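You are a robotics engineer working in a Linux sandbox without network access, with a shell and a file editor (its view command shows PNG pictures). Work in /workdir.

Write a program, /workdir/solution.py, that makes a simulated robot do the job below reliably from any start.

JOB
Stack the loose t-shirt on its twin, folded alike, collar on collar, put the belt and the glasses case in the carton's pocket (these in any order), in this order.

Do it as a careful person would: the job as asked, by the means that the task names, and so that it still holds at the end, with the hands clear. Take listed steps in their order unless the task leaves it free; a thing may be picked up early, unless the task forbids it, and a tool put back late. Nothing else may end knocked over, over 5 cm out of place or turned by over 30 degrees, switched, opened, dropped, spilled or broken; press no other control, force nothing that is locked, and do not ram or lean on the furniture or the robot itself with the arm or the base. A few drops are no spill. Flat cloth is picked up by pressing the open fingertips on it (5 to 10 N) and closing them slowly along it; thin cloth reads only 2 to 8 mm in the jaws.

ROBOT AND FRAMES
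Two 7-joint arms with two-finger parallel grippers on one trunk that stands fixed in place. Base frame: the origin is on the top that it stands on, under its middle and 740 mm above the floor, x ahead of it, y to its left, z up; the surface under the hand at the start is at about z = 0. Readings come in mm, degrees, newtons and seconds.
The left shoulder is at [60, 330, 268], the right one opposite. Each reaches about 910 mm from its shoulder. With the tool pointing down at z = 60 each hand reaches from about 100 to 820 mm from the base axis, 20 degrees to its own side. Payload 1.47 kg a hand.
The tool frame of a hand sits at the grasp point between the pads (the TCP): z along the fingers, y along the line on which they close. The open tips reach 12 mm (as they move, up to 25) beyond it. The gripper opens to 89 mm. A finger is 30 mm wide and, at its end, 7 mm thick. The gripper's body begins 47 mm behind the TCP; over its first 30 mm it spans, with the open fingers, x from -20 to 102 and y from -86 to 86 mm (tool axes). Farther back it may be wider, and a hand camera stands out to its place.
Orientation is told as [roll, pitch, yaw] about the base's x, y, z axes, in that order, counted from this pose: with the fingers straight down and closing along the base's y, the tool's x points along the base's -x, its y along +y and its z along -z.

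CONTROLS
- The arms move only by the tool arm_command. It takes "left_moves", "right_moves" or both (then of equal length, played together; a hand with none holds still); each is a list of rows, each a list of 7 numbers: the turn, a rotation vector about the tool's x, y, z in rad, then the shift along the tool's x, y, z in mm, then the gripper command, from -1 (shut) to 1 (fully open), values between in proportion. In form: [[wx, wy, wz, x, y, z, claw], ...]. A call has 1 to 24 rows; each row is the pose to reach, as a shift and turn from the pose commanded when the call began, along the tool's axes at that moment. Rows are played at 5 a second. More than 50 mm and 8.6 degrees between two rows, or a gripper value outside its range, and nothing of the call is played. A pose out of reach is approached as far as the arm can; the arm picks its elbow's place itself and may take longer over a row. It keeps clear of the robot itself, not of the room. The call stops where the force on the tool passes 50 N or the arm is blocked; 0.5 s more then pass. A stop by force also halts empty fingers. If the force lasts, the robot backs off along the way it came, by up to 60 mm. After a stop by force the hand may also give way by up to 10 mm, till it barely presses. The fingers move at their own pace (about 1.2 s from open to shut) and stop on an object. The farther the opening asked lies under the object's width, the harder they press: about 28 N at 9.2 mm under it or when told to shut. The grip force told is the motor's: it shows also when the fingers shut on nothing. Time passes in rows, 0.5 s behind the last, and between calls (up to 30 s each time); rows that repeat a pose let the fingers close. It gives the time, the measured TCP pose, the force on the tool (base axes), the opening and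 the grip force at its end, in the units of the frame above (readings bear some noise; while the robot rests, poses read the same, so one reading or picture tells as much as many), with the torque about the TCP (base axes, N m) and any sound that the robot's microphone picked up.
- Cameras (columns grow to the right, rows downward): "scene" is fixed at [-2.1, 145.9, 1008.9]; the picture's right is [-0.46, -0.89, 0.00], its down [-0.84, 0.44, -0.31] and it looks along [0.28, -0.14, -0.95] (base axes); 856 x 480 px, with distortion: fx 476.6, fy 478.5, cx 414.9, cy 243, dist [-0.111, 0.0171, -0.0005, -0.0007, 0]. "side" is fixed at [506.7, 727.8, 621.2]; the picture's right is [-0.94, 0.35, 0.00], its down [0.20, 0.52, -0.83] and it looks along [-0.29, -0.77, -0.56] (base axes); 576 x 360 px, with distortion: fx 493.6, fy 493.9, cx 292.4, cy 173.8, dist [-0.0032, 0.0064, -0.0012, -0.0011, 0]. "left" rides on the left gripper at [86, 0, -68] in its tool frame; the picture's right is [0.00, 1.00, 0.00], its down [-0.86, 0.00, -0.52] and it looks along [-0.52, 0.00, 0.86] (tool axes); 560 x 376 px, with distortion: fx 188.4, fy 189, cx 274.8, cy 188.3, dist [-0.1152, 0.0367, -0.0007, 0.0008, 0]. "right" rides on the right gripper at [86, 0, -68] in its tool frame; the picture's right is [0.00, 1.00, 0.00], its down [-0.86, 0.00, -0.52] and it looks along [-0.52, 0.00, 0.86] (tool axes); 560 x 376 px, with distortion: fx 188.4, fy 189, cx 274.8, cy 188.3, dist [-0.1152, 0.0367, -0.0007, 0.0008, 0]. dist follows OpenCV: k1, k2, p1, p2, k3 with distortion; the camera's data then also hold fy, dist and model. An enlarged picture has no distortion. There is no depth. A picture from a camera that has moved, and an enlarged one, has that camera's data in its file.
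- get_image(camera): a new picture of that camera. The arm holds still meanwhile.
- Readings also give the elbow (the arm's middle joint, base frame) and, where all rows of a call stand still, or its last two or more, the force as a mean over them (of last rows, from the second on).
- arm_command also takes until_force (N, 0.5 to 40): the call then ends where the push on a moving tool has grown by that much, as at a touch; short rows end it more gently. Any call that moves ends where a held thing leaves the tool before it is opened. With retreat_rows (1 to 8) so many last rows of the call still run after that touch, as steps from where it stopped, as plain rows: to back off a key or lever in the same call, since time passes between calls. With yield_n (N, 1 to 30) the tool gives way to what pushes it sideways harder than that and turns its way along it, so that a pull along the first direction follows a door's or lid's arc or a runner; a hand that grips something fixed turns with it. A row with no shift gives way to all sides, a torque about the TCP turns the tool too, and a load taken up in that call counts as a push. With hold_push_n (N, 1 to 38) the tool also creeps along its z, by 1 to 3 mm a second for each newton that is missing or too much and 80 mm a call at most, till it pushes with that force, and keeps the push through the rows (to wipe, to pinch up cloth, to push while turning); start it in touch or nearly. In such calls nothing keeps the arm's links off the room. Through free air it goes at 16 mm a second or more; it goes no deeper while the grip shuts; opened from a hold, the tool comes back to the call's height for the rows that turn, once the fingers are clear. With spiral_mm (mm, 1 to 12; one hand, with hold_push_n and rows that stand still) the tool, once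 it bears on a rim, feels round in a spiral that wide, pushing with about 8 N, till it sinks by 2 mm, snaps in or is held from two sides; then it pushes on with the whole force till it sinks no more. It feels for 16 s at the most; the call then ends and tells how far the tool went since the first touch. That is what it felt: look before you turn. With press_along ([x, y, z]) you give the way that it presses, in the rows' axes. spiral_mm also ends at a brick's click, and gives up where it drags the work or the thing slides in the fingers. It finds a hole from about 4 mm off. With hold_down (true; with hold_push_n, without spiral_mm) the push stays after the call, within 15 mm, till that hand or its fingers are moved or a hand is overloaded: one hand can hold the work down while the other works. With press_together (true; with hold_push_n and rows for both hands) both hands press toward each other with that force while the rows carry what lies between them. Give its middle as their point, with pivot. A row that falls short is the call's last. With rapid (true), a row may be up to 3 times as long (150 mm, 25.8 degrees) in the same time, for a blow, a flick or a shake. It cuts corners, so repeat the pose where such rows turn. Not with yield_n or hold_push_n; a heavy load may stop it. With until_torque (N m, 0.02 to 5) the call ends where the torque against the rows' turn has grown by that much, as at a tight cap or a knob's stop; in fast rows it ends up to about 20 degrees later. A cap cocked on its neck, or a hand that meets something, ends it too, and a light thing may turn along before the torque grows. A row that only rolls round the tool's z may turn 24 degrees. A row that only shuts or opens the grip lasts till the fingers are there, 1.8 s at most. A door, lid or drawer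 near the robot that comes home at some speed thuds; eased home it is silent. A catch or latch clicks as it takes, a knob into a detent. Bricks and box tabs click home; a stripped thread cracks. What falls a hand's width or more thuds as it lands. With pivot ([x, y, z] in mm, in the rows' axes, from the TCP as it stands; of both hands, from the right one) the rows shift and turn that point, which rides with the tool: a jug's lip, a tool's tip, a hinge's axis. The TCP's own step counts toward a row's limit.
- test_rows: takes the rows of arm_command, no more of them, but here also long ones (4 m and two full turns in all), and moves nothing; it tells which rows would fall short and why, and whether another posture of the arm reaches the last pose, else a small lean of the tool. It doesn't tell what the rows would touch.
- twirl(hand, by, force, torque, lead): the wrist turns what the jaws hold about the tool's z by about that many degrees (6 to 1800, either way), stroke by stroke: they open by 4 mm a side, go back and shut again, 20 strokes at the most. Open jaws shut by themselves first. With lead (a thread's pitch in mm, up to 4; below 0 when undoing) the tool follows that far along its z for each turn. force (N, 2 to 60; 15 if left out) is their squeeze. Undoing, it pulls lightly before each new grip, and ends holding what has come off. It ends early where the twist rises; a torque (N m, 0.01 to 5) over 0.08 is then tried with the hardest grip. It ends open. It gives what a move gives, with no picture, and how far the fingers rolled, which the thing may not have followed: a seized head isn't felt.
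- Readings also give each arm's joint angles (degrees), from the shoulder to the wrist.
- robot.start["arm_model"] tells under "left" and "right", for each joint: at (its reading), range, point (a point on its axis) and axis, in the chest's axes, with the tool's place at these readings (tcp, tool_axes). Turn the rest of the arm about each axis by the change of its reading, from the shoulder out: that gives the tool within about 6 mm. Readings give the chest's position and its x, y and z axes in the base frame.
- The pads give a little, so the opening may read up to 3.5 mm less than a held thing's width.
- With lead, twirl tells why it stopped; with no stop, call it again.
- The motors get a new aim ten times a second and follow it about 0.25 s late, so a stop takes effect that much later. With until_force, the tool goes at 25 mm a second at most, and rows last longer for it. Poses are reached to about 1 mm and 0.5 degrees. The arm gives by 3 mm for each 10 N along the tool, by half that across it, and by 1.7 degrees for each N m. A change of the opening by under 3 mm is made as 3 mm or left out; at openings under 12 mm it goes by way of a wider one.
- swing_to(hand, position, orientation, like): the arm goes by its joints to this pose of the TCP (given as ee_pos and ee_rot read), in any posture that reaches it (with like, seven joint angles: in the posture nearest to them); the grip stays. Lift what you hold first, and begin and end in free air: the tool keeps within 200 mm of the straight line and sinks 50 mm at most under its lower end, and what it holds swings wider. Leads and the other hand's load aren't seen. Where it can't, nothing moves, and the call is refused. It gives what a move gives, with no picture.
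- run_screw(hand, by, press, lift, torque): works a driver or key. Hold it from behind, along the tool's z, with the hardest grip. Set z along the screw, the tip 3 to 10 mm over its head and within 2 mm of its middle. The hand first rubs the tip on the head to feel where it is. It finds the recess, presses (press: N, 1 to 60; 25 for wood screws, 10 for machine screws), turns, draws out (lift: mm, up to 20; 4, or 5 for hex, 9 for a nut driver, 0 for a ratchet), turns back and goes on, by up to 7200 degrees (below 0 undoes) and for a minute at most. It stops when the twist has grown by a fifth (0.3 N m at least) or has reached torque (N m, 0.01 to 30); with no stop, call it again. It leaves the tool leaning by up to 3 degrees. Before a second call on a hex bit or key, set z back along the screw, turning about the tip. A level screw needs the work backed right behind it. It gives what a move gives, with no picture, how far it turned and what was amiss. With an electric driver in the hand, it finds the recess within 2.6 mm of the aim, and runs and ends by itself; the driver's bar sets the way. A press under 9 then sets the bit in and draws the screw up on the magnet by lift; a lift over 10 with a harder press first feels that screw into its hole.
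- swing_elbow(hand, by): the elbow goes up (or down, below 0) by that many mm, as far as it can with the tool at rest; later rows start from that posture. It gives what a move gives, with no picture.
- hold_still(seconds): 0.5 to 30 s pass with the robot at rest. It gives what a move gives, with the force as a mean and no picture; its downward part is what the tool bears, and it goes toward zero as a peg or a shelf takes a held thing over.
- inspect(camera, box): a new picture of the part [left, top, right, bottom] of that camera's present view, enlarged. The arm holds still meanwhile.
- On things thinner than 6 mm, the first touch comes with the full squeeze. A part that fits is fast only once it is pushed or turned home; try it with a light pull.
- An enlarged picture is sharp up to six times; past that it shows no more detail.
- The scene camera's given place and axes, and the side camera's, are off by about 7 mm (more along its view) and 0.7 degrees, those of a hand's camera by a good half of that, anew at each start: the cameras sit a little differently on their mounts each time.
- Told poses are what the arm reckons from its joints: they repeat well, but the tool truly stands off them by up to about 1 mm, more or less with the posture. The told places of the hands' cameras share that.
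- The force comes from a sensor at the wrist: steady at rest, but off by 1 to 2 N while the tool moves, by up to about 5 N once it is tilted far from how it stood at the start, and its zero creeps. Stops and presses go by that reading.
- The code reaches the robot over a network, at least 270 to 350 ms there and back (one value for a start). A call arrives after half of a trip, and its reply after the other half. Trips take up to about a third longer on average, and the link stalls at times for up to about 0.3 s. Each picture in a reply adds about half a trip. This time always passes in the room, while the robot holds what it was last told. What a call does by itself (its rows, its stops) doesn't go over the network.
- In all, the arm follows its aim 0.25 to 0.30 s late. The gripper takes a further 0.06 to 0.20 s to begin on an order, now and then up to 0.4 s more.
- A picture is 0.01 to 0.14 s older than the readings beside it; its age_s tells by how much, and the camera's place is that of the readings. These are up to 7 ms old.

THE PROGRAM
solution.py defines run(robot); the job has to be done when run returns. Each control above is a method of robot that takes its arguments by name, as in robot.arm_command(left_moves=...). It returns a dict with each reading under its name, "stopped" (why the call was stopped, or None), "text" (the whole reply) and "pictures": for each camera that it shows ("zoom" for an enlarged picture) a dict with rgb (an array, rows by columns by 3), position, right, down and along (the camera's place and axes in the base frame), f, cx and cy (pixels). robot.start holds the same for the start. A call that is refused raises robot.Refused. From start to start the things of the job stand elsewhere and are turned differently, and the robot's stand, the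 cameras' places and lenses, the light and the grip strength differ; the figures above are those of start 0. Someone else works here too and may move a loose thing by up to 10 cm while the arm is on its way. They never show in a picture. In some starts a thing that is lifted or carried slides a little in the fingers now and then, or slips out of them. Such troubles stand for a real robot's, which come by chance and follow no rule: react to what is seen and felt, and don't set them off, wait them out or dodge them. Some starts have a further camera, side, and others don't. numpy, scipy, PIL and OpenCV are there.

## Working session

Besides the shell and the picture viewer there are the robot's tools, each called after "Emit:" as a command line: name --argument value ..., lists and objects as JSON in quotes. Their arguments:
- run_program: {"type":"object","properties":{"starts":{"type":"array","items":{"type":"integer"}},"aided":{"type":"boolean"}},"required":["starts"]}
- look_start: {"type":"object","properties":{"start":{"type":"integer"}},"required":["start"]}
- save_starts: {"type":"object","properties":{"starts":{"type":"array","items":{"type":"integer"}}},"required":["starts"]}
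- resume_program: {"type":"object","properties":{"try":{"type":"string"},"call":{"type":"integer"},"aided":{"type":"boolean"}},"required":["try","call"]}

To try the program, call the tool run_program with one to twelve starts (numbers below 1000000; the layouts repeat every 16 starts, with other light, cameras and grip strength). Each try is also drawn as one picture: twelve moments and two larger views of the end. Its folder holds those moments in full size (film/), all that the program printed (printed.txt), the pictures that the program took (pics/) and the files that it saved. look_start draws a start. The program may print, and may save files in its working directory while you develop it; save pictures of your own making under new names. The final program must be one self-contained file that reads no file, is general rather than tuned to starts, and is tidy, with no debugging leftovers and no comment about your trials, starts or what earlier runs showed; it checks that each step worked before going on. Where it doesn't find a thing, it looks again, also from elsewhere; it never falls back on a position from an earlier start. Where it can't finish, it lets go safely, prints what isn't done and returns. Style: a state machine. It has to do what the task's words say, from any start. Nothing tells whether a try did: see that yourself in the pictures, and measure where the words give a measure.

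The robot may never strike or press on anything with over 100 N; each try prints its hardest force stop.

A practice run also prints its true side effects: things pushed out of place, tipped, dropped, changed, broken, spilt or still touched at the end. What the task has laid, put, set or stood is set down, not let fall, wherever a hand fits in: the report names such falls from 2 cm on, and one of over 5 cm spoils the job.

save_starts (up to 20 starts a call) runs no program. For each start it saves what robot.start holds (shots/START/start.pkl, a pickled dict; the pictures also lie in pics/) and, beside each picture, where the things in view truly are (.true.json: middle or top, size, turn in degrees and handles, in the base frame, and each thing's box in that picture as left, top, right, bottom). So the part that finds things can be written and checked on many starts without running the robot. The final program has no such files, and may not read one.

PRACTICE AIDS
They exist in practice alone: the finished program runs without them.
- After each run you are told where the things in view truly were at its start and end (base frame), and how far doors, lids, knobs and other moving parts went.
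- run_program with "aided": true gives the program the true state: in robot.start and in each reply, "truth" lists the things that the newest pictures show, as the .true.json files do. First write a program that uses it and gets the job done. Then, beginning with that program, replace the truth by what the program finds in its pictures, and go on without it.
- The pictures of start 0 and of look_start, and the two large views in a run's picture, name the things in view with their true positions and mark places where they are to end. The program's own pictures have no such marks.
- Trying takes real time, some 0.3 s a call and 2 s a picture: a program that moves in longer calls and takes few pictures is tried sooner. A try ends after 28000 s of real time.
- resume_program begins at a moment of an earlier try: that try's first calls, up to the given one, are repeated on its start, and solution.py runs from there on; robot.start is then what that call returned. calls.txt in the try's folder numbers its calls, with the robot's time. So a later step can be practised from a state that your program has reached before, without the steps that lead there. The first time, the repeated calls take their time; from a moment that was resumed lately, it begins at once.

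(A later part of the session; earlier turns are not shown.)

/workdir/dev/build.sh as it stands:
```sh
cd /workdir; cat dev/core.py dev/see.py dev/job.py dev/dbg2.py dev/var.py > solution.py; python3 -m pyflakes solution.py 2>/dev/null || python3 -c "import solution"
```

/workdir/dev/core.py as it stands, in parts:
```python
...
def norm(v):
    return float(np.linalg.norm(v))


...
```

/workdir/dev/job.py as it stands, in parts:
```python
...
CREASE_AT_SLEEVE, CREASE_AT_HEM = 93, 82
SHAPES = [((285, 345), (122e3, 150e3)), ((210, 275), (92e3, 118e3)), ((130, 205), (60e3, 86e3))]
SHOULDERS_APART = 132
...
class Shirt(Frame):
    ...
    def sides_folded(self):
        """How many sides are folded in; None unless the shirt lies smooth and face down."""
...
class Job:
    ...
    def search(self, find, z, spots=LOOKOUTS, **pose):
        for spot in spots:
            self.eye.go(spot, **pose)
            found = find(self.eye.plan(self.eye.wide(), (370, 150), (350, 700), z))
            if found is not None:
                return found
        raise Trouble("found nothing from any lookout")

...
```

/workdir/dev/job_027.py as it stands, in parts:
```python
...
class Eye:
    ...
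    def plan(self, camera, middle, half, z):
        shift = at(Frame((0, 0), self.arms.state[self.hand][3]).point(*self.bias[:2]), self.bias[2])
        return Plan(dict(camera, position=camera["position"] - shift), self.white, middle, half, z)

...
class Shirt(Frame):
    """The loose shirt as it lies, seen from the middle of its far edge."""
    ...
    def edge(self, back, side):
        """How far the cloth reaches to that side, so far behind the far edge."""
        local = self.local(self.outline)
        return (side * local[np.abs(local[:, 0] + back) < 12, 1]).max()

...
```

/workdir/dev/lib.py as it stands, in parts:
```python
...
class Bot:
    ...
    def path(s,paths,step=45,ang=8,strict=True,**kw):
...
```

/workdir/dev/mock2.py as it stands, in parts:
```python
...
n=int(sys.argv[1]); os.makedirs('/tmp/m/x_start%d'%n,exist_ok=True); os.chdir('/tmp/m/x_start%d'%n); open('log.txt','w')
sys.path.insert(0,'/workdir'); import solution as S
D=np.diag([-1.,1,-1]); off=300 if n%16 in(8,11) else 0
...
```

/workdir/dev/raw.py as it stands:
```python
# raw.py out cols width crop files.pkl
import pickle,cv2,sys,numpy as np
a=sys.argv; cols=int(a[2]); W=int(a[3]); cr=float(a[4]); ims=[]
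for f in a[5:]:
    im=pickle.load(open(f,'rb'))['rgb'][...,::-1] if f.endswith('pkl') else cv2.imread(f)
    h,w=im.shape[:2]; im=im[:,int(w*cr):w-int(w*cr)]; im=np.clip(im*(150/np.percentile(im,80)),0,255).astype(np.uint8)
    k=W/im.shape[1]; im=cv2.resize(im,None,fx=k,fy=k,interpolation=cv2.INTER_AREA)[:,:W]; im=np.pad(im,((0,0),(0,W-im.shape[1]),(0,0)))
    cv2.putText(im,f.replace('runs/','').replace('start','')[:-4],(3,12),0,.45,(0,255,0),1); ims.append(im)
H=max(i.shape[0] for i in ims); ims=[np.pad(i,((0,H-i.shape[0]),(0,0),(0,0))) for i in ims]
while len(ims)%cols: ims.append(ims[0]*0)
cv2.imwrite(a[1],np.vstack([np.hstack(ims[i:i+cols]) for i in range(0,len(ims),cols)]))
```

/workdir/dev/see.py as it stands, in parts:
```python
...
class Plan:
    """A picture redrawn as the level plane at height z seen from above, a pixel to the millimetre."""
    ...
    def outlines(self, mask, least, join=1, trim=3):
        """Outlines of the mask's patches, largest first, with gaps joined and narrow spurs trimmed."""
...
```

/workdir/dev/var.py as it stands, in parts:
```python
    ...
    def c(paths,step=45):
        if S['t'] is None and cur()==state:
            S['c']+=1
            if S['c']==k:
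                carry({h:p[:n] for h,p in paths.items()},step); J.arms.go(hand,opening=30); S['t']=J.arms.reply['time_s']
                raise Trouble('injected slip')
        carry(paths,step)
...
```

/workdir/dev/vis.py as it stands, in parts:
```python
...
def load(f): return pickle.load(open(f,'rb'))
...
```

```bash
cd /workdir; cat > /tmp/chk.py <<'E'
import sys,glob,pickle,numpy as np
sys.path.insert(0,'/workdir'); import solution as S
from collections import Counter
C=Counter(); V={}
for d in sorted(glob.glob('runs/02[1-47]_start*')):
    fs=sorted(glob.glob(d+'/p*_read_shirt.pkl')); out=[]
    for i,f in enumerate(fs[:5]):
        p=pickle.load(open(f,'rb'))
        t=(4-p['position'][2])/p['along'][2]; c=(p['position']+t*p['along'])[:2]
        cam=dict(p,position=p['position']-[0,0,p['bias'][2]])
        P=S.Plan(cam,p['white'],c,(290,320),4)
        os_=P.outlines(P.shirt,8000); o=min(os_,key=lambda o:S.norm(o.mean(0)-c))
        s=S.Shirt(P,o,15 if i==2 and c[1]<0 else 0); k=s.sides_folded(); out.append(k)
        if i>=2: V.setdefault(i,[]).append((s.edge(25,1)+s.edge(25,-1),s.area/1e3,s.length))
    C[tuple(out)]+=1
    if tuple(out)!=(None,None,0,1,2): print(d,out)
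print(C)
for k,v in V.items(): print(k,np.round(np.percentile(v,[0,3,50,97,100],axis=0).T))
E
python3 /tmp/chk.py
```

```text
runs/021_start224 [None, None, None, None, None]
runs/021_start225 [None, None, None, None, None]
runs/021_start226 [None, None, None, None, None]
runs/021_start227 [None, None, None, None, None]
runs/021_start228 [None, None, None, None, None]
runs/021_start229 [None, None, None, None, None]
runs/021_start230 [None, None, None, None, None]
runs/021_start231 [None, None, None, None, None]
runs/021_start232 [None, None, None, None, None]
runs/021_start233 [None, None, None, None, None]
runs/021_start234 [None, None, None, None, None]
runs/021_start235 [None, None, None, None, None]
runs/022_start236 [None, None, None, None, None]
runs/022_start237 [None, None, None, None, None]
runs/022_start240 [None, None, None, None, None]
runs/022_start241 [None, None, None, None, None]
runs/022_start242 [None, None, None, None, None]
runs/022_start243 [None, None, None, None, None]
runs/022_start244 [None, None, None, None, None]
runs/022_start245 [None, None, None, None, None]
runs/022_start246 [None, None, None, None, None]
runs/022_start247 [None, None, None, None, None]
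runs/022_start248 [None, None, None, None, None]
runs/022_start251 [None, None, None, None, None]
runs/023_start256 [None, None, None, None, None]
runs/023_start257 [None, None, None, None, None]
runs/023_start258 [None, None, None, None, None]
runs/023_start259 [None, None, None, None, None]
runs/023_start260 [None, None, None, None, None]
runs/023_start261 [None, None, None, None, None]
runs/023_start262 [None, None, None, None, None]
runs/023_start263 [None, None, None, None, None]
runs/023_start264 [None, None, None, None, None]
runs/023_start265 [None, None, None, None, None]
runs/023_start266 [None, None, None, None, None]
runs/023_start267 [None, None, None, None, None]
runs/024_start272 [None, None, None, None, None]
runs/024_start273 [None, None, None, None, None]
runs/024_start274 [None, None, None, None, None]
runs/024_start275 [None, None, None, None, None]
runs/024_start276 [None, None, None, None, None]
runs/024_start277 [None, None, None, None, None]
runs/024_start278 [None, None, None, None, None]
runs/024_start279 [None, None, None, None, None]
runs/024_start280 [None, None, None, None, None]
runs/024_start284 [None, None, None, None, None]
runs/024_start285 [None, None, None, None, None]
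runs/024_start286 [None, None, None, None, None]
runs/027_start288 [None, None, None, None, None]
runs/027_start289 [None, None, None, None, None]
runs/027_start290 [None, None, None, None, None]
runs/027_start291 [None, None, None, None, None]
runs/027_start292 [None, None, None, None, None]
runs/027_start293 [None, None, None, None, None]
runs/027_start294 [None, None, None, None, None]
runs/027_start295 [None, None, None, None, None]
runs/027_start296 [None, None, None, None, None]
runs/027_start297 [None, None, None, None, None]
runs/027_start298 [None, None, None, None, None]
runs/027_start299 [None, None, None, None, None]
Counter({(None, None, None, None, None): 60})
2 [[ 71. 144. 178. 327. 330.]
 [ 43. 116. 120. 124. 126.]
 [315. 367. 418. 424. 425.]]
3 [[ 88. 237. 250. 260. 267.]
 [ 48.  85.  91.  95.  97.]
 [312. 342. 358. 370. 380.]]
4 [[100. 169. 178. 189. 194.]
 [ 51.  59.  64.  68.  68.]
 [318. 353. 366. 376. 377.]]
```

```bash
cd /workdir; python3 - <<'E'
s=open('/tmp/chk.py').read()
s=s.replace("t=(4-p['position'][2])/p['along'][2]; c=(p['position']+t*p['along'])[:2]","H,W=p['rgb'].shape[:2]; r=p['along']+p['right']*(W/2-p['cx'])/p['f']+p['down']*(H/2-p['cy'])/p['f']; t=(4-p['position'][2])/r[2]; c=(p['position']+t*r)[:2]").replace("(290,320)","(340,340)")
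open('/tmp/chk.py','w').write(s)
E
python3 /tmp/chk.py | tail -20
```

```text
runs/027_start296 [None, None, None, None, None]
Counter({(None, None, 0, 1, 2): 59, (None, None, None, None, None): 1})
2 [[ 71. 310. 316. 320. 325.]
 [ 43. 131. 135. 138. 142.]
 [315. 420. 431. 436. 441.]]
3 [[ 76. 228. 245. 254. 266.]
 [ 48. 101. 108. 112. 113.]
 [328. 428. 433. 440. 441.]]
4 [[ 82. 157. 170. 193. 196.]
 [ 51.  71.  74.  79.  79.]
 [336. 431. 436. 443. 443.]]
```

```bash
cd /workdir; sed -i 's/((210, 275), (92e3, 118e3)), ((130, 205), (60e3, 86e3))/((210, 280), (92e3, 120e3)), ((130, 215), (60e3, 88e3))/' dev/job.py; sh dev/build.sh; python3 -c "
import solution; print(solution.STARTS)"
```

```text
[304, 306, 312, 305, 307, 308, 315, 309, 310, 311, 328, 313]
```

Emit:
run_program --starts '[304,306,312,305,307,308,315,309,310,311,328,313]'

```text
start 304: the program ran to its end; ended at 256 s after 84 calls; force stops 0; side effects: none; picture: runs/028_start304/film.png
truly, at the start (base frame, mm): yellow t-shirt middle [536.0, -81.0, 30.0], its own corners (two of the hem, then the upper outer ends) [[505.0, -103.0, 7.0], [533.0, -100.0, 1.0], [609.0, -153.0, 1.0], [488.0, 11.0, 1.0]], the middle of its top edge [573.0, -47.0, 1.0], 21% lying open; belt middle [129.0, 42.0, 13.0], turned -114.0 degrees; carton's pocket top [446.0, 108.0, 4.0], turned -88.0 degrees; glasses case middle [225.0, 121.0, 18.0], turned 17.0 degrees; folded yellow t-shirt middle [437.0, 269.0, 14.0], turned -88.0 degrees; returns carton middle [441.0, 227.0, 23.0], turned -88.0 degrees; scrap tray middle [378.0, 517.0, 20.0], turned -90.0 degrees; little bottle middle [456.0, -501.0, 39.0], turned -120.0 degrees
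truly, at the end (base frame, mm): yellow t-shirt middle [414.0, -189.0, 5.0], its own corners (two of the hem, then the upper outer ends) [[551.0, 43.0, 14.0], [645.0, -244.0, 1.0], [402.0, -372.0, 1.0], [261.0, -84.0, 8.0]], the middle of its top edge [233.0, -274.0, 2.0], 90% lying open; belt middle [129.0, 42.0, 13.0], turned -114.0 degrees; carton's pocket top [446.0, 108.0, 4.0], turned -88.0 degrees; glasses case middle [225.0, 121.0, 18.0], turned 17.0 degrees; little bottle middle [324.0, -497.0, 39.0], turned -45.0 degrees; little bottle middle [456.0, -501.0, 39.0], turned -120.0 degrees; soap middle [390.0, -525.0, 28.0], turned -82.0 degrees; nail brush middle [324.0, -565.0, 35.0], turned -96.0 degrees; little bottle middle [456.0, -565.0, 39.0], turned -95.0 degrees; soap middle [390.0, -605.0, 28.0], turned -96.0 degrees; little bottle middle [456.0, -629.0, 39.0], turned -70.0 degrees; gift box middle [338.0, -565.0, 17.0], turned 0.0 degrees
flatten: injected slip

start 306: the program ran to its end; ended at 259 s after 86 calls; force stops 0; side effects: none; picture: runs/028_start306/film.png
truly, at the start (base frame, mm): yellow t-shirt middle [463.0, -113.0, 30.0], its own corners (two of the hem, then the upper outer ends) [[428.0, -128.0, 7.0], [455.0, -131.0, 1.0], [516.0, -202.0, 1.0], [440.0, -12.0, 1.0]], the middle of its top edge [507.0, -90.0, 1.0], 21% lying open; belt middle [243.0, 125.0, 13.0], turned -174.0 degrees; carton's pocket top [433.0, 116.0, 4.0], turned -90.0 degrees; glasses case middle [176.0, 239.0, 18.0], turned 157.0 degrees; folded yellow t-shirt middle [431.0, 277.0, 14.0], turned -91.0 degrees; returns carton middle [433.0, 235.0, 23.0], turned -90.0 degrees; scrap tray middle [378.0, 517.0, 20.0], turned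 -90.0 degrees
truly, at the end (base frame, mm): yellow t-shirt middle [402.0, -181.0, 6.0], its own corners (two of the hem, then the upper outer ends) [[558.0, 52.0, 5.0], [660.0, -256.0, 5.0], [363.0, -358.0, 1.0], [267.0, -54.0, 1.0]], the middle of its top edge [217.0, -252.0, 2.0], 90% lying open; belt middle [243.0, 125.0, 13.0], turned -174.0 degrees; carton's pocket top [433.0, 116.0, 4.0], turned -90.0 degrees; glasses case middle [176.0, 239.0, 18.0], turned 157.0 degrees; little bottle middle [324.0, -497.0, 39.0], turned -45.0 degrees; little bottle middle [456.0, -501.0, 39.0], turned -120.0 degrees; soap middle [390.0, -525.0, 28.0], turned -82.0 degrees; nail brush middle [324.0, -565.0, 35.0], turned -96.0 degrees; little bottle middle [456.0, -565.0, 39.0], turned -95.0 degrees; soap middle [390.0, -605.0, 28.0], turned -96.0 degrees; little bottle middle [456.0, -629.0, 39.0], turned -70.0 degrees; gift box middle [338.0, -565.0, 17.0], turned 0.0 degrees
flatten: injected slip

start 312: the program ran to its end; ended at 255 s after 83 calls; force stops 0; side effects: none; picture: runs/028_start312/film.png
truly, at the start (base frame, mm): yellow t-shirt middle [521.0, 205.0, 30.0], its own corners (two of the hem, then the upper outer ends) [[494.0, 179.0, 8.0], [521.0, 186.0, 1.0], [604.0, 144.0, 1.0], [461.0, 290.0, 1.0]], the middle of its top edge [553.0, 244.0, 1.0], 21% lying open; belt middle [141.0, 600.0, 13.0], turned 0.0 degrees; carton's pocket top [424.0, 409.0, 4.0], turned -91.0 degrees; glasses case middle [180.0, 440.0, 18.0], turned -99.0 degrees; little bottle middle [324.0, -197.0, 39.0], turned -45.0 degrees; little bottle middle [456.0, -201.0, 39.0], turned -120.0 degrees; soap middle [390.0, -225.0, 28.0], turned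 -82.0 degrees; nail brush middle [324.0, -265.0, 35.0], turned -96.0 degrees; little bottle middle [456.0, -265.0, 39.0], turned -95.0 degrees
truly, at the end (base frame, mm): yellow t-shirt middle [400.0, 87.0, 5.0], its own corners (two of the hem, then the upper outer ends) [[638.0, 225.0, 3.0], [564.0, -80.0, 6.0], [289.0, -59.0, 1.0], [341.0, 269.0, 1.0]], the middle of its top edge [202.0, 109.0, 2.0], 90% lying open; belt middle [141.0, 600.0, 13.0], turned 0.0 degrees; carton's pocket top [424.0, 409.0, 4.0], turned -91.0 degrees; glasses case middle [180.0, 440.0, 18.0], turned -99.0 degrees; little bottle middle [456.0, -329.0, 39.0], turned -70.0 degrees; pink towel middle [338.0, -546.0, 4.0], its own corners [[188.0, -402.0, 3.0], [196.0, -680.0, 7.0], [487.0, -693.0, 3.0], [487.0, -397.0, 3.0]], 97% lying open; soap middle [390.0, -305.0, 28.0], turned -96.0 degrees; nail brush middle [324.0, -265.0, 35.0], turned -96.0 degrees; little bottle middle [456.0, -265.0, 39.0], turned -95.0 degrees; soap middle [390.0, -225.0, 28.0], turned -82.0 degrees; gift box middle [338.0, -265.0, 17.0], turned 0.0 degrees; little bottle middle [324.0, -197.0, 39.0], turned -45.0 degrees; little bottle middle [456.0, -201.0, 39.0], turned -120.0 degrees
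flatten: injected slip

start 305: the program ran to its end; ended at 249 s after 86 calls; force stops 0; side effects: none; picture: runs/028_start305/film.png
truly, at the start (base frame, mm): yellow t-shirt middle [431.0, 84.0, 30.0], its own corners (two of the hem, then the upper outer ends) [[404.0, 58.0, 8.0], [431.0, 65.0, 1.0], [514.0, 22.0, 1.0], [372.0, 169.0, 1.0]], the middle of its top edge [463.0, 123.0, 1.0], 22% lying open; belt middle [192.0, 356.0, 13.0], turned -164.0 degrees; carton's pocket top [463.0, 307.0, 4.0], turned -92.0 degrees; glasses case middle [210.0, 522.0, 18.0], turned 22.0 degrees; returns carton middle [466.0, 426.0, 23.0], turned -92.0 degrees; little bottle middle [456.0, -301.0, 39.0], turned -120.0 degrees
truly, at the end (base frame, mm): yellow t-shirt middle [405.0, -15.0, 6.0], its own corners (two of the hem, then the upper outer ends) [[613.0, 172.0, 4.0], [594.0, -141.0, 2.0], [327.0, -152.0, 1.0], [309.0, 170.0, 1.0]], the middle of its top edge [216.0, -48.0, 2.0], 87% lying open; belt middle [192.0, 356.0, 13.0], turned -164.0 degrees; carton's pocket top [463.0, 307.0, 4.0], turned -92.0 degrees; glasses case middle [210.0, 522.0, 18.0], turned 22.0 degrees; little bottle middle [456.0, -429.0, 39.0], turned -70.0 degrees; soap middle [390.0, -405.0, 28.0], turned -96.0 degrees; nail brush middle [324.0, -365.0, 35.0], turned -96.0 degrees; little bottle middle [456.0, -365.0, 39.0], turned -95.0 degrees; soap middle [390.0, -325.0, 28.0], turned -82.0 degrees; little bottle middle [324.0, -297.0, 39.0], turned -45.0 degrees; little bottle middle [456.0, -301.0, 39.0], turned -120.0 degrees; gift box middle [338.0, -365.0, 17.0], turned 0.0 degrees; pink towel middle [338.0, -646.0, 4.0], its own corners [[188.0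, -502.0, 3.0], [196.0, -780.0, 7.0], [487.0, -793.0, 3.0], [487.0, -497.0, 3.0]], 97% lying open
flatten: injected slip

start 307: the program ran to its end; ended at 254 s after 85 calls; force stops 0; side effects: none; picture: runs/028_start307/film.png
truly, at the start (base frame, mm): yellow t-shirt middle [456.0, -105.0, 30.0], its own corners (two of the hem, then the upper outer ends) [[419.0, -113.0, 7.0], [446.0, -121.0, 1.0], [495.0, -200.0, 1.0], [448.0, -1.0, 1.0]], the middle of its top edge [503.0, -88.0, 1.0], 21% lying open; belt middle [217.0, 68.0, 13.0], turned 11.0 degrees; carton's pocket top [457.0, 115.0, 4.0], turned -91.0 degrees; glasses case middle [80.0, 150.0, 18.0], turned -31.0 degrees; returns carton middle [460.0, 234.0, 23.0], turned -91.0 degrees; folded yellow t-shirt middle [458.0, 277.0, 14.0], turned -92.0 degrees; scrap tray middle [328.0, 517.0, 20.0], turned -90.0 degrees
truly, at the end (base frame, mm): yellow t-shirt middle [403.0, -179.0, 5.0], its own corners (two of the hem, then the upper outer ends) [[557.0, 47.0, 4.0], [648.0, -240.0, 10.0], [359.0, -368.0, 1.0], [278.0, -55.0, 1.0]], the middle of its top edge [212.0, -240.0, 2.0], 90% lying open; belt middle [217.0, 68.0, 13.0], turned 11.0 degrees; carton's pocket top [457.0, 115.0, 4.0], turned -91.0 degrees; glasses case middle [80.0, 150.0, 18.0], turned -31.0 degrees; little bottle middle [406.0, -501.0, 39.0], turned -120.0 degrees; soap middle [340.0, -525.0, 28.0], turned -82.0 degrees; little bottle middle [406.0, -565.0, 39.0], turned -95.0 degrees; little bottle middle [274.0, -497.0, 39.0], turned -45.0 degrees; nail brush middle [274.0, -565.0, 35.0], turned -96.0 degrees; soap middle [340.0, -605.0, 28.0], turned -96.0 degrees; little bottle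 middle [406.0, -629.0, 39.0], turned -70.0 degrees; gift box middle [288.0, -565.0, 17.0], turned 0.0 degrees
spread: injected slip

start 308: the program ran to its end; ended at 422 s after 138 calls; force stops 1, the hardest at 53 N; side effects: none; picture: runs/028_start308/film.png
truly, at the start (base frame, mm): yellow t-shirt middle [518.0, -103.0, 30.0], its own corners (two of the hem, then the upper outer ends) [[482.0, -115.0, 8.0], [510.0, -120.0, 1.0], [567.0, -193.0, 1.0], [500.0, 0.0, 1.0]], the middle of its top edge [563.0, -81.0, 2.0], 21% lying open; belt middle [139.0, 177.0, 13.0], turned -34.0 degrees; carton's pocket top [453.0, 116.0, 4.0], turned -92.0 degrees; glasses case middle [231.0, 173.0, 18.0], turned 179.0 degrees; folded yellow t-shirt middle [456.0, 278.0, 14.0], turned -92.0 degrees; returns carton middle [457.0, 235.0, 23.0], turned -92.0 degrees; scrap tray middle [378.0, 517.0, 20.0], turned -90.0 degrees
truly, at the end (base frame, mm): yellow t-shirt middle [417.0, -143.0, 20.0], its own corners (two of the hem, then the upper outer ends) [[287.0, -80.0, 10.0], [296.0, -94.0, 1.0], [488.0, -172.0, 1.0], [445.0, -194.0, 3.0]], the middle of its top edge [482.0, -270.0, 8.0], 34% lying open; belt middle [139.0, 177.0, 13.0], turned -34.0 degrees; carton's pocket top [444.0, 114.0, 4.0], turned -94.0 degrees; glasses case middle [231.0, 173.0, 18.0], turned 179.0 degrees; little bottle middle [324.0, -497.0, 39.0], turned -45.0 degrees; little bottle middle [456.0, -501.0, 39.0], turned -120.0 degrees; soap middle [390.0, -525.0, 28.0], turned -82.0 degrees; nail brush middle [324.0, -565.0, 35.0], turned -96.0 degrees; little bottle middle [456.0, -565.0, 39.0], turned -95.0 degrees; soap middle [390.0, -605.0, 28.0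], turned -96.0 degrees; little bottle middle [456.0, -629.0, 39.0], turned -70.0 degrees; gift box middle [338.0, -565.0, 17.0], turned 0.0 degrees
spread: injected slip
spread: a move ended early (out of reach)
spread: a move ended early (out of reach)
spread: a move ended early (stopped in row 12 (right hand): the held thing left the tool; the commanded pose is now the measured one)

start 315: the program ran to its end; ended at 333 s after 107 calls; force stops 0; side effects: none; picture: runs/028_start315/film.png
truly, at the start (base frame, mm): yellow t-shirt middle [429.0, 187.0, 30.0], its own corners (two of the hem, then the upper outer ends) [[392.0, 180.0, 7.0], [418.0, 171.0, 1.0], [465.0, 91.0, 1.0], [425.0, 291.0, 1.0]], the middle of its top edge [477.0, 202.0, 1.0], 21% lying open; belt middle [178.0, 378.0, 13.0], turned -170.0 degrees; carton's pocket top [421.0, 417.0, 4.0], turned -89.0 degrees; glasses case middle [78.0, 536.0, 18.0], turned -162.0 degrees; little bottle middle [324.0, -197.0, 39.0], turned -45.0 degrees; little bottle middle [456.0, -201.0, 39.0], turned -120.0 degrees; soap middle [390.0, -225.0, 28.0], turned -82.0 degrees; nail brush middle [324.0, -265.0, 35.0], turned -96.0 degrees; little bottle middle [456.0, -265.0, 39.0], turned -95.0 degrees
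truly, at the end (base frame, mm): yellow t-shirt middle [416.0, 128.0, 6.0], its own corners (two of the hem, then the upper outer ends) [[626.0, 211.0, 1.0], [577.0, -76.0, 2.0], [291.0, -32.0, 1.0], [363.0, 283.0, 1.0]], the middle of its top edge [230.0, 192.0, 2.0], 86% lying open; belt middle [178.0, 378.0, 13.0], turned -170.0 degrees; carton's pocket top [420.0, 417.0, 4.0], turned -89.0 degrees; glasses case middle [78.0, 536.0, 18.0], turned -162.0 degrees; little bottle middle [456.0, -329.0, 39.0], turned -70.0 degrees; pink towel middle [338.0, -546.0, 4.0], its own corners [[188.0, -402.0, 3.0], [196.0, -680.0, 7.0], [487.0, -693.0, 3.0], [487.0, -397.0, 3.0]], 97% lying open; soap middle [390.0, -305.0, 28.0], turned -96.0 degrees; nail brush middle [324.0, -265.0, 35.0], turned -96.0 degrees; little bottle middle [456.0, -265.0, 39.0], turned -95.0 degrees; soap middle [390.0, -225.0, 28.0], turned -82.0 degrees; gift box middle [338.0, -265.0, 17.0], turned 0.0 degrees; little bottle middle [324.0, -197.0, 39.0], turned -45.0 degrees; little bottle middle [456.0, -201.0, 39.0], turned -120.0 degrees
spread: injected slip

start 309: the program ran to its end; ended at 487 s after 181 calls; force stops 0; side effects: none; picture: runs/028_start309/film.png
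truly, at the start (base frame, mm): yellow t-shirt middle [488.0, -113.0, 30.0], its own corners (two of the hem, then the upper outer ends) [[454.0, -129.0, 7.0], [481.0, -131.0, 1.0], [545.0, -199.0, 1.0], [461.0, -13.0, 1.0]], the middle of its top edge [531.0, -88.0, 1.0], 21% lying open; belt middle [227.0, 73.0, 13.0], turned -96.0 degrees; carton's pocket top [431.0, 110.0, 4.0], turned -92.0 degrees; glasses case middle [173.0, 235.0, 18.0], turned 42.0 degrees; folded yellow t-shirt middle [435.0, 272.0, 14.0], turned -93.0 degrees; returns carton middle [436.0, 229.0, 23.0], turned -92.0 degrees; scrap tray middle [378.0, 517.0, 20.0], turned -90.0 degrees
truly, at the end (base frame, mm): yellow t-shirt middle [564.0, 20.0, 30.0], its own corners (two of the hem, then the upper outer ends) [[505.0, 0.0, 8.0], [529.0, -93.0, 2.0], [554.0, -35.0, 20.0], [632.0, 90.0, 1.0]], the middle of its top edge [602.0, 22.0, 35.0], 20% lying open; belt middle [227.0, 73.0, 13.0], turned -96.0 degrees; carton's pocket top [431.0, 114.0, 4.0], turned -92.0 degrees; glasses case middle [173.0, 235.0, 18.0], turned 42.0 degrees; little bottle middle [324.0, -497.0, 39.0], turned -45.0 degrees; little bottle middle [456.0, -501.0, 39.0], turned -120.0 degrees; soap middle [390.0, -525.0, 28.0], turned -82.0 degrees; nail brush middle [324.0, -565.0, 35.0], turned -96.0 degrees; little bottle middle [456.0, -565.0, 39.0], turned -95.0 degrees; soap middle [390.0, -605.0, 28.0], turned -96.0 degrees; little bottle middle [456.0, -629.0, 39.0], turned -70.0 degrees; gift box middle [338.0, -565.0, 17.0], turned 0.0 degrees; returns carton middle [434.0, 233.0, 23.0], turned -92.0 degrees
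fold_first_side: injected slip
spread: a move ended early (out of reach)

start 310: the program ran to its end; ended at 376 s after 135 calls; force stops 1, the hardest at 50 N; side effects: none; picture: runs/028_start310/film.png
truly, at the start (base frame, mm): yellow t-shirt middle [490.0, -109.0, 30.0], its own corners (two of the hem, then the upper outer ends) [[452.0, -110.0, 8.0], [476.0, -123.0, 1.0], [510.0, -210.0, 1.0], [502.0, -5.0, 1.0]], the middle of its top edge [539.0, -101.0, 1.0], 21% lying open; belt middle [187.0, 109.0, 13.0], turned -90.0 degrees; carton's pocket top [436.0, 104.0, 4.0], turned -89.0 degrees; glasses case middle [186.0, 244.0, 18.0], turned -31.0 degrees; folded yellow t-shirt middle [431.0, 266.0, 14.0], turned -89.0 degrees; returns carton middle [434.0, 223.0, 23.0], turned -89.0 degrees; scrap tray middle [378.0, 517.0, 20.0], turned -90.0 degrees
truly, at the end (base frame, mm): yellow t-shirt middle [415.0, -166.0, 5.0], its own corners (two of the hem, then the upper outer ends) [[544.0, 34.0, 2.0], [653.0, -256.0, 1.0], [387.0, -365.0, 1.0], [273.0, -53.0, 8.0]], the middle of its top edge [224.0, -216.0, 2.0], 89% lying open; belt middle [187.0, 109.0, 13.0], turned -90.0 degrees; carton's pocket top [436.0, 106.0, 4.0], turned -89.0 degrees; glasses case middle [186.0, 244.0, 18.0], turned -31.0 degrees; little bottle middle [324.0, -497.0, 39.0], turned -45.0 degrees; little bottle middle [456.0, -501.0, 39.0], turned -120.0 degrees; soap middle [390.0, -525.0, 28.0], turned -82.0 degrees; nail brush middle [324.0, -565.0, 35.0], turned -96.0 degrees; little bottle middle [456.0, -565.0, 39.0], turned -95.0 degrees; soap middle [390.0, -605.0, 28.0], turned -96.0 degrees; little bottle middle [456.0, -629.0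, 39.0], turned -70.0 degrees; gift box middle [338.0, -565.0, 17.0], turned 0.0 degrees
fold_second_side: injected slip
spread_from_cuff: a move ended early (stopped in row 8 (left hand): the force on the tool passed its limit at 50 N (the readings are from after the stop); the commanded pose is now the measured one)

start 311: the program ran to its end; ended at 367 s after 127 calls; force stops 0; side effects: none; picture: runs/028_start311/film.png
truly, at the start (base frame, mm): yellow t-shirt middle [506.0, -123.0, 30.0], its own corners (two of the hem, then the upper outer ends) [[470.0, -133.0, 8.0], [496.0, -139.0, 1.0], [550.0, -216.0, 1.0], [494.0, -19.0, 1.0]], the middle of its top edge [552.0, -104.0, 1.0], 22% lying open; belt middle [176.0, 89.0, 13.0], turned 110.0 degrees; carton's pocket top [507.0, 114.0, 4.0], turned -86.0 degrees; glasses case middle [225.0, 294.0, 18.0], turned 164.0 degrees; folded yellow t-shirt middle [494.0, 275.0, 14.0], turned -87.0 degrees; returns carton middle [500.0, 233.0, 23.0], turned -86.0 degrees
truly, at the end (base frame, mm): yellow t-shirt middle [402.0, -175.0, 5.0], its own corners (two of the hem, then the upper outer ends) [[562.0, 45.0, 2.0], [644.0, -252.0, 4.0], [388.0, -356.0, 1.0], [264.0, -62.0, 1.0]], the middle of its top edge [213.0, -239.0, 2.0], 90% lying open; belt middle [176.0, 89.0, 13.0], turned 110.0 degrees; carton's pocket top [507.0, 114.0, 4.0], turned -86.0 degrees; glasses case middle [225.0, 294.0, 18.0], turned 164.0 degrees; little bottle middle [324.0, -497.0, 39.0], turned -45.0 degrees; little bottle middle [456.0, -501.0, 39.0], turned -120.0 degrees; soap middle [390.0, -525.0, 28.0], turned -82.0 degrees; nail brush middle [324.0, -565.0, 35.0], turned -96.0 degrees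; little bottle middle [456.0, -565.0, 39.0], turned -95.0 degrees; soap middle [390.0, -605.0, 28.0], turned -96.0 degrees; little bottle middle [456.0, -629.0, 39.0], turned -70.0 degrees; gift box middle [338.0, -565.0, 17.0], turned 0.0 degrees
land_strip: injected slip

start 328: the program ran to its end; ended at 521 s after 200 calls; force stops 0; side effects: none; picture: runs/028_start328/film.png
truly, at the start (base frame, mm): yellow t-shirt middle [521.0, 205.0, 30.0], its own corners (two of the hem, then the upper outer ends) [[494.0, 179.0, 8.0], [521.0, 186.0, 1.0], [604.0, 144.0, 1.0], [461.0, 290.0, 1.0]], the middle of its top edge [553.0, 244.0, 1.0], 21% lying open; belt middle [141.0, 600.0, 13.0], turned 0.0 degrees; carton's pocket top [424.0, 409.0, 4.0], turned -91.0 degrees; glasses case middle [180.0, 440.0, 18.0], turned -99.0 degrees; little bottle middle [456.0, -201.0, 39.0], turned -120.0 degrees; little bottle middle [324.0, -197.0, 39.0], turned -45.0 degrees; soap middle [390.0, -225.0, 28.0], turned -82.0 degrees; little bottle middle [456.0, -265.0, 39.0], turned -95.0 degrees; nail brush middle [324.0, -265.0, 35.0], turned -96.0 degrees; soap middle [390.0, -305.0, 28.0], turned -96.0 degrees; gift box middle [338.0, -265.0, 17.0], turned 0.0 degrees; little bottle middle [456.0, -329.0, 39.0], turned -70.0 degrees
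truly, at the end (base frame, mm): yellow t-shirt middle [556.0, 270.0, 24.0], its own corners (two of the hem, then the upper outer ends) [[541.0, 131.0, 2.0], [528.0, 263.0, 20.0], [565.0, 328.0, 35.0], [662.0, 181.0, 5.0]], the middle of its top edge [556.0, 334.0, 24.0], 27% lying open; belt middle [141.0, 600.0, 13.0], turned 0.0 degrees; carton's pocket top [423.0, 409.0, 4.0], turned -91.0 degrees; glasses case middle [180.0, 440.0, 18.0], turned -99.0 degrees; returns carton middle [425.0, 528.0, 23.0], turned -91.0 degrees; little bottle middle [456.0, -329.0, 39.0], turned -70.0 degrees; pink towel middle [338.0, -546.0, 4.0], its own corners [[188.0, -402.0, 3.0], [196.0, -680.0, 7.0], [487.0, -693.0, 3.0], [487.0, -397.0, 3.0]], 97% lying open; folded yellow t-shirt middle [423.0, 571.0, 14.0], turned -91.0 degrees; soap middle [390.0, -305.0, 28.0], turned -96.0 degrees; nail brush middle [324.0, -265.0, 35.0], turned -96.0 degrees; little bottle middle [456.0, -265.0, 39.0], turned -95.0 degrees; soap middle [390.0, -225.0, 28.0], turned -82.0 degrees; gift box middle [338.0, -265.0, 17.0], turned 0.0 degrees; little bottle middle [324.0, -197.0, 39.0], turned -45.0 degrees; little bottle middle [456.0, -201.0, 39.0], turned -120.0 degrees
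land_strip: injected slip
spread_from_cuff: a move ended early (out of reach)
recover: the carton is not seen whole
recover: the carton is not seen whole
recover: the carton is not seen whole
recover: the carton is not seen whole
recover: the carton is not seen whole
recover: the carton is not seen whole
recover: the carton is not seen whole
Not done: the t-shirt is not stacked neatly on its twin.
Not done: the glasses case is not in the pocket.
Not done: the belt is not in the pocket.

start 313: the program ran to its end; ended at 516 s after 174 calls; force stops 0; side effects: none; picture: runs/028_start313/film.png
truly, at the start (base frame, mm): yellow t-shirt middle [456.0, -116.0, 30.0], its own corners (two of the hem, then the upper outer ends) [[428.0, -141.0, 7.0], [455.0, -135.0, 1.0], [536.0, -180.0, 1.0], [399.0, -29.0, 1.0]], the middle of its top edge [489.0, -78.0, 1.0], 21% lying open; belt middle [193.0, 66.0, 13.0], turned -146.0 degrees; carton's pocket top [433.0, 116.0, 4.0], turned -90.0 degrees; glasses case middle [60.0, 162.0, 18.0], turned -151.0 degrees; folded yellow t-shirt middle [430.0, 278.0, 14.0], turned -91.0 degrees; returns carton middle [433.0, 235.0, 23.0], turned -90.0 degrees; scrap tray middle [378.0, 517.0, 20.0], turned -90.0 degrees
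truly, at the end (base frame, mm): yellow t-shirt middle [381.0, -236.0, 7.0], its own corners (two of the hem, then the upper outer ends) [[491.0, -77.0, 2.0], [517.0, -361.0, 1.0], [321.0, -452.0, 2.0], [318.0, -9.0, 14.0]], the middle of its top edge [339.0, -265.0, 6.0], 64% lying open; belt middle [193.0, 66.0, 13.0], turned -146.0 degrees; carton's pocket top [433.0, 116.0, 4.0], turned -90.0 degrees; glasses case middle [60.0, 162.0, 18.0], turned -151.0 degrees; little bottle middle [324.0, -497.0, 39.0], turned -45.0 degrees; little bottle middle [456.0, -501.0, 39.0], turned -120.0 degrees; soap middle [390.0, -525.0, 28.0], turned -82.0 degrees; nail brush middle [324.0, -565.0, 35.0], turned -96.0 degrees; little bottle middle [456.0, -565.0, 39.0], turned -95.0 degrees; soap middle [390.0, -605.0, 28.0], turned -96.0 degrees; little bottle middle [456.0, -629.0, 39.0], turned -70.0 degrees; gift box middle [338.0, -565.0, 17.0], turned 0.0 degrees
spread_from_cuff: a move ended early (stopped in row 12 (left hand): the held thing left the tool; the commanded pose is now the measured one)
```

```bash
cd /workdir; for n in 304 306 312 305 307 315 311 310 308 309 328 313; do echo -n "$n: "; awk '/injected|== take_back/{f=1} f&&/^== |TROUBLE/' runs/028_start$n/log.txt | grep -v 'read_shirt\|return_carton\|recover' | sed 's/== //; s/TROUBLE Trouble//' | cut -c1-30 | tr '\n' ' '; echo; done
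cat > dev/seq.py <<'E'
# seq.py out cols run start... : read_shirt pictures after the first trouble
import sys,glob,subprocess,re
out,cols,run=sys.argv[1:4]; fs=[]
for n in sys.argv[4:]:
    d=glob.glob('runs/%s_start%s'%(run,n))[0]; L=open(d+'/log.txt').read(); m=re.search('TROUBLE|== take_back|== turn_over',L); L=L[m.start() if m else 0:]
    fs+=[d+'/'+f+'.pkl' for f in re.findall(r'p\d+_read_shirt',L)]
subprocess.run(['python3','dev/raw.py',out,cols,'270','0.17']+fs)
E
python3 dev/seq.py /tmp/a.png 7 028 304 306 312 305 307 315 311; python3 dev/seq.py /tmp/b.png 7 028 310 308 309 328 313
```

```text
304: ('injected slip') spread spread_from_cuff flatten 
306: ('injected slip') spread spread_from_cuff flatten 
312: ('injected slip') spread spread_from_cuff flatten 
305: ('injected slip') spread spread_from_cuff flatten 
307: ('injected slip') draw_out spread spread_from_cuff flatten 
315: ('injected slip') draw_out spread spread_from_cuff draw_out spread flatten 
311: ('injected slip') draw_out spread spread_from_cuff flatten 
310: ('injected slip') draw_out spread spread_from_cuff ('a move ended early (stopped  spread_from_cuff flatten 
308: ('injected slip') draw_out spread ('a move ended early (out of r draw_out spread ('a move ended early (out of r draw_out spread ('a move ended early (stopped  
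309: ('injected slip') fold_second_side fetch_carton lift_strip land_strip check_landing land_strip check_landing land_strip check_landing fold_over stroke check_stack stroke check_stack pat check_stack take_back draw_out spread ('a move ended early (out of r 
328: ('injected slip') draw_out spread spread_from_cuff ('a move ended early (out of r ('the carton is not seen whole ('the carton is not seen whole ('the carton is not seen whole ('the carton is not seen whole ('the carton is not seen whole ('the carton is not seen whole ('the carton is not seen whole finish 
313: take_back draw_out spread spread_from_cuff ('a move ended early (stopped  draw_out spread spread_from_cuff 
```

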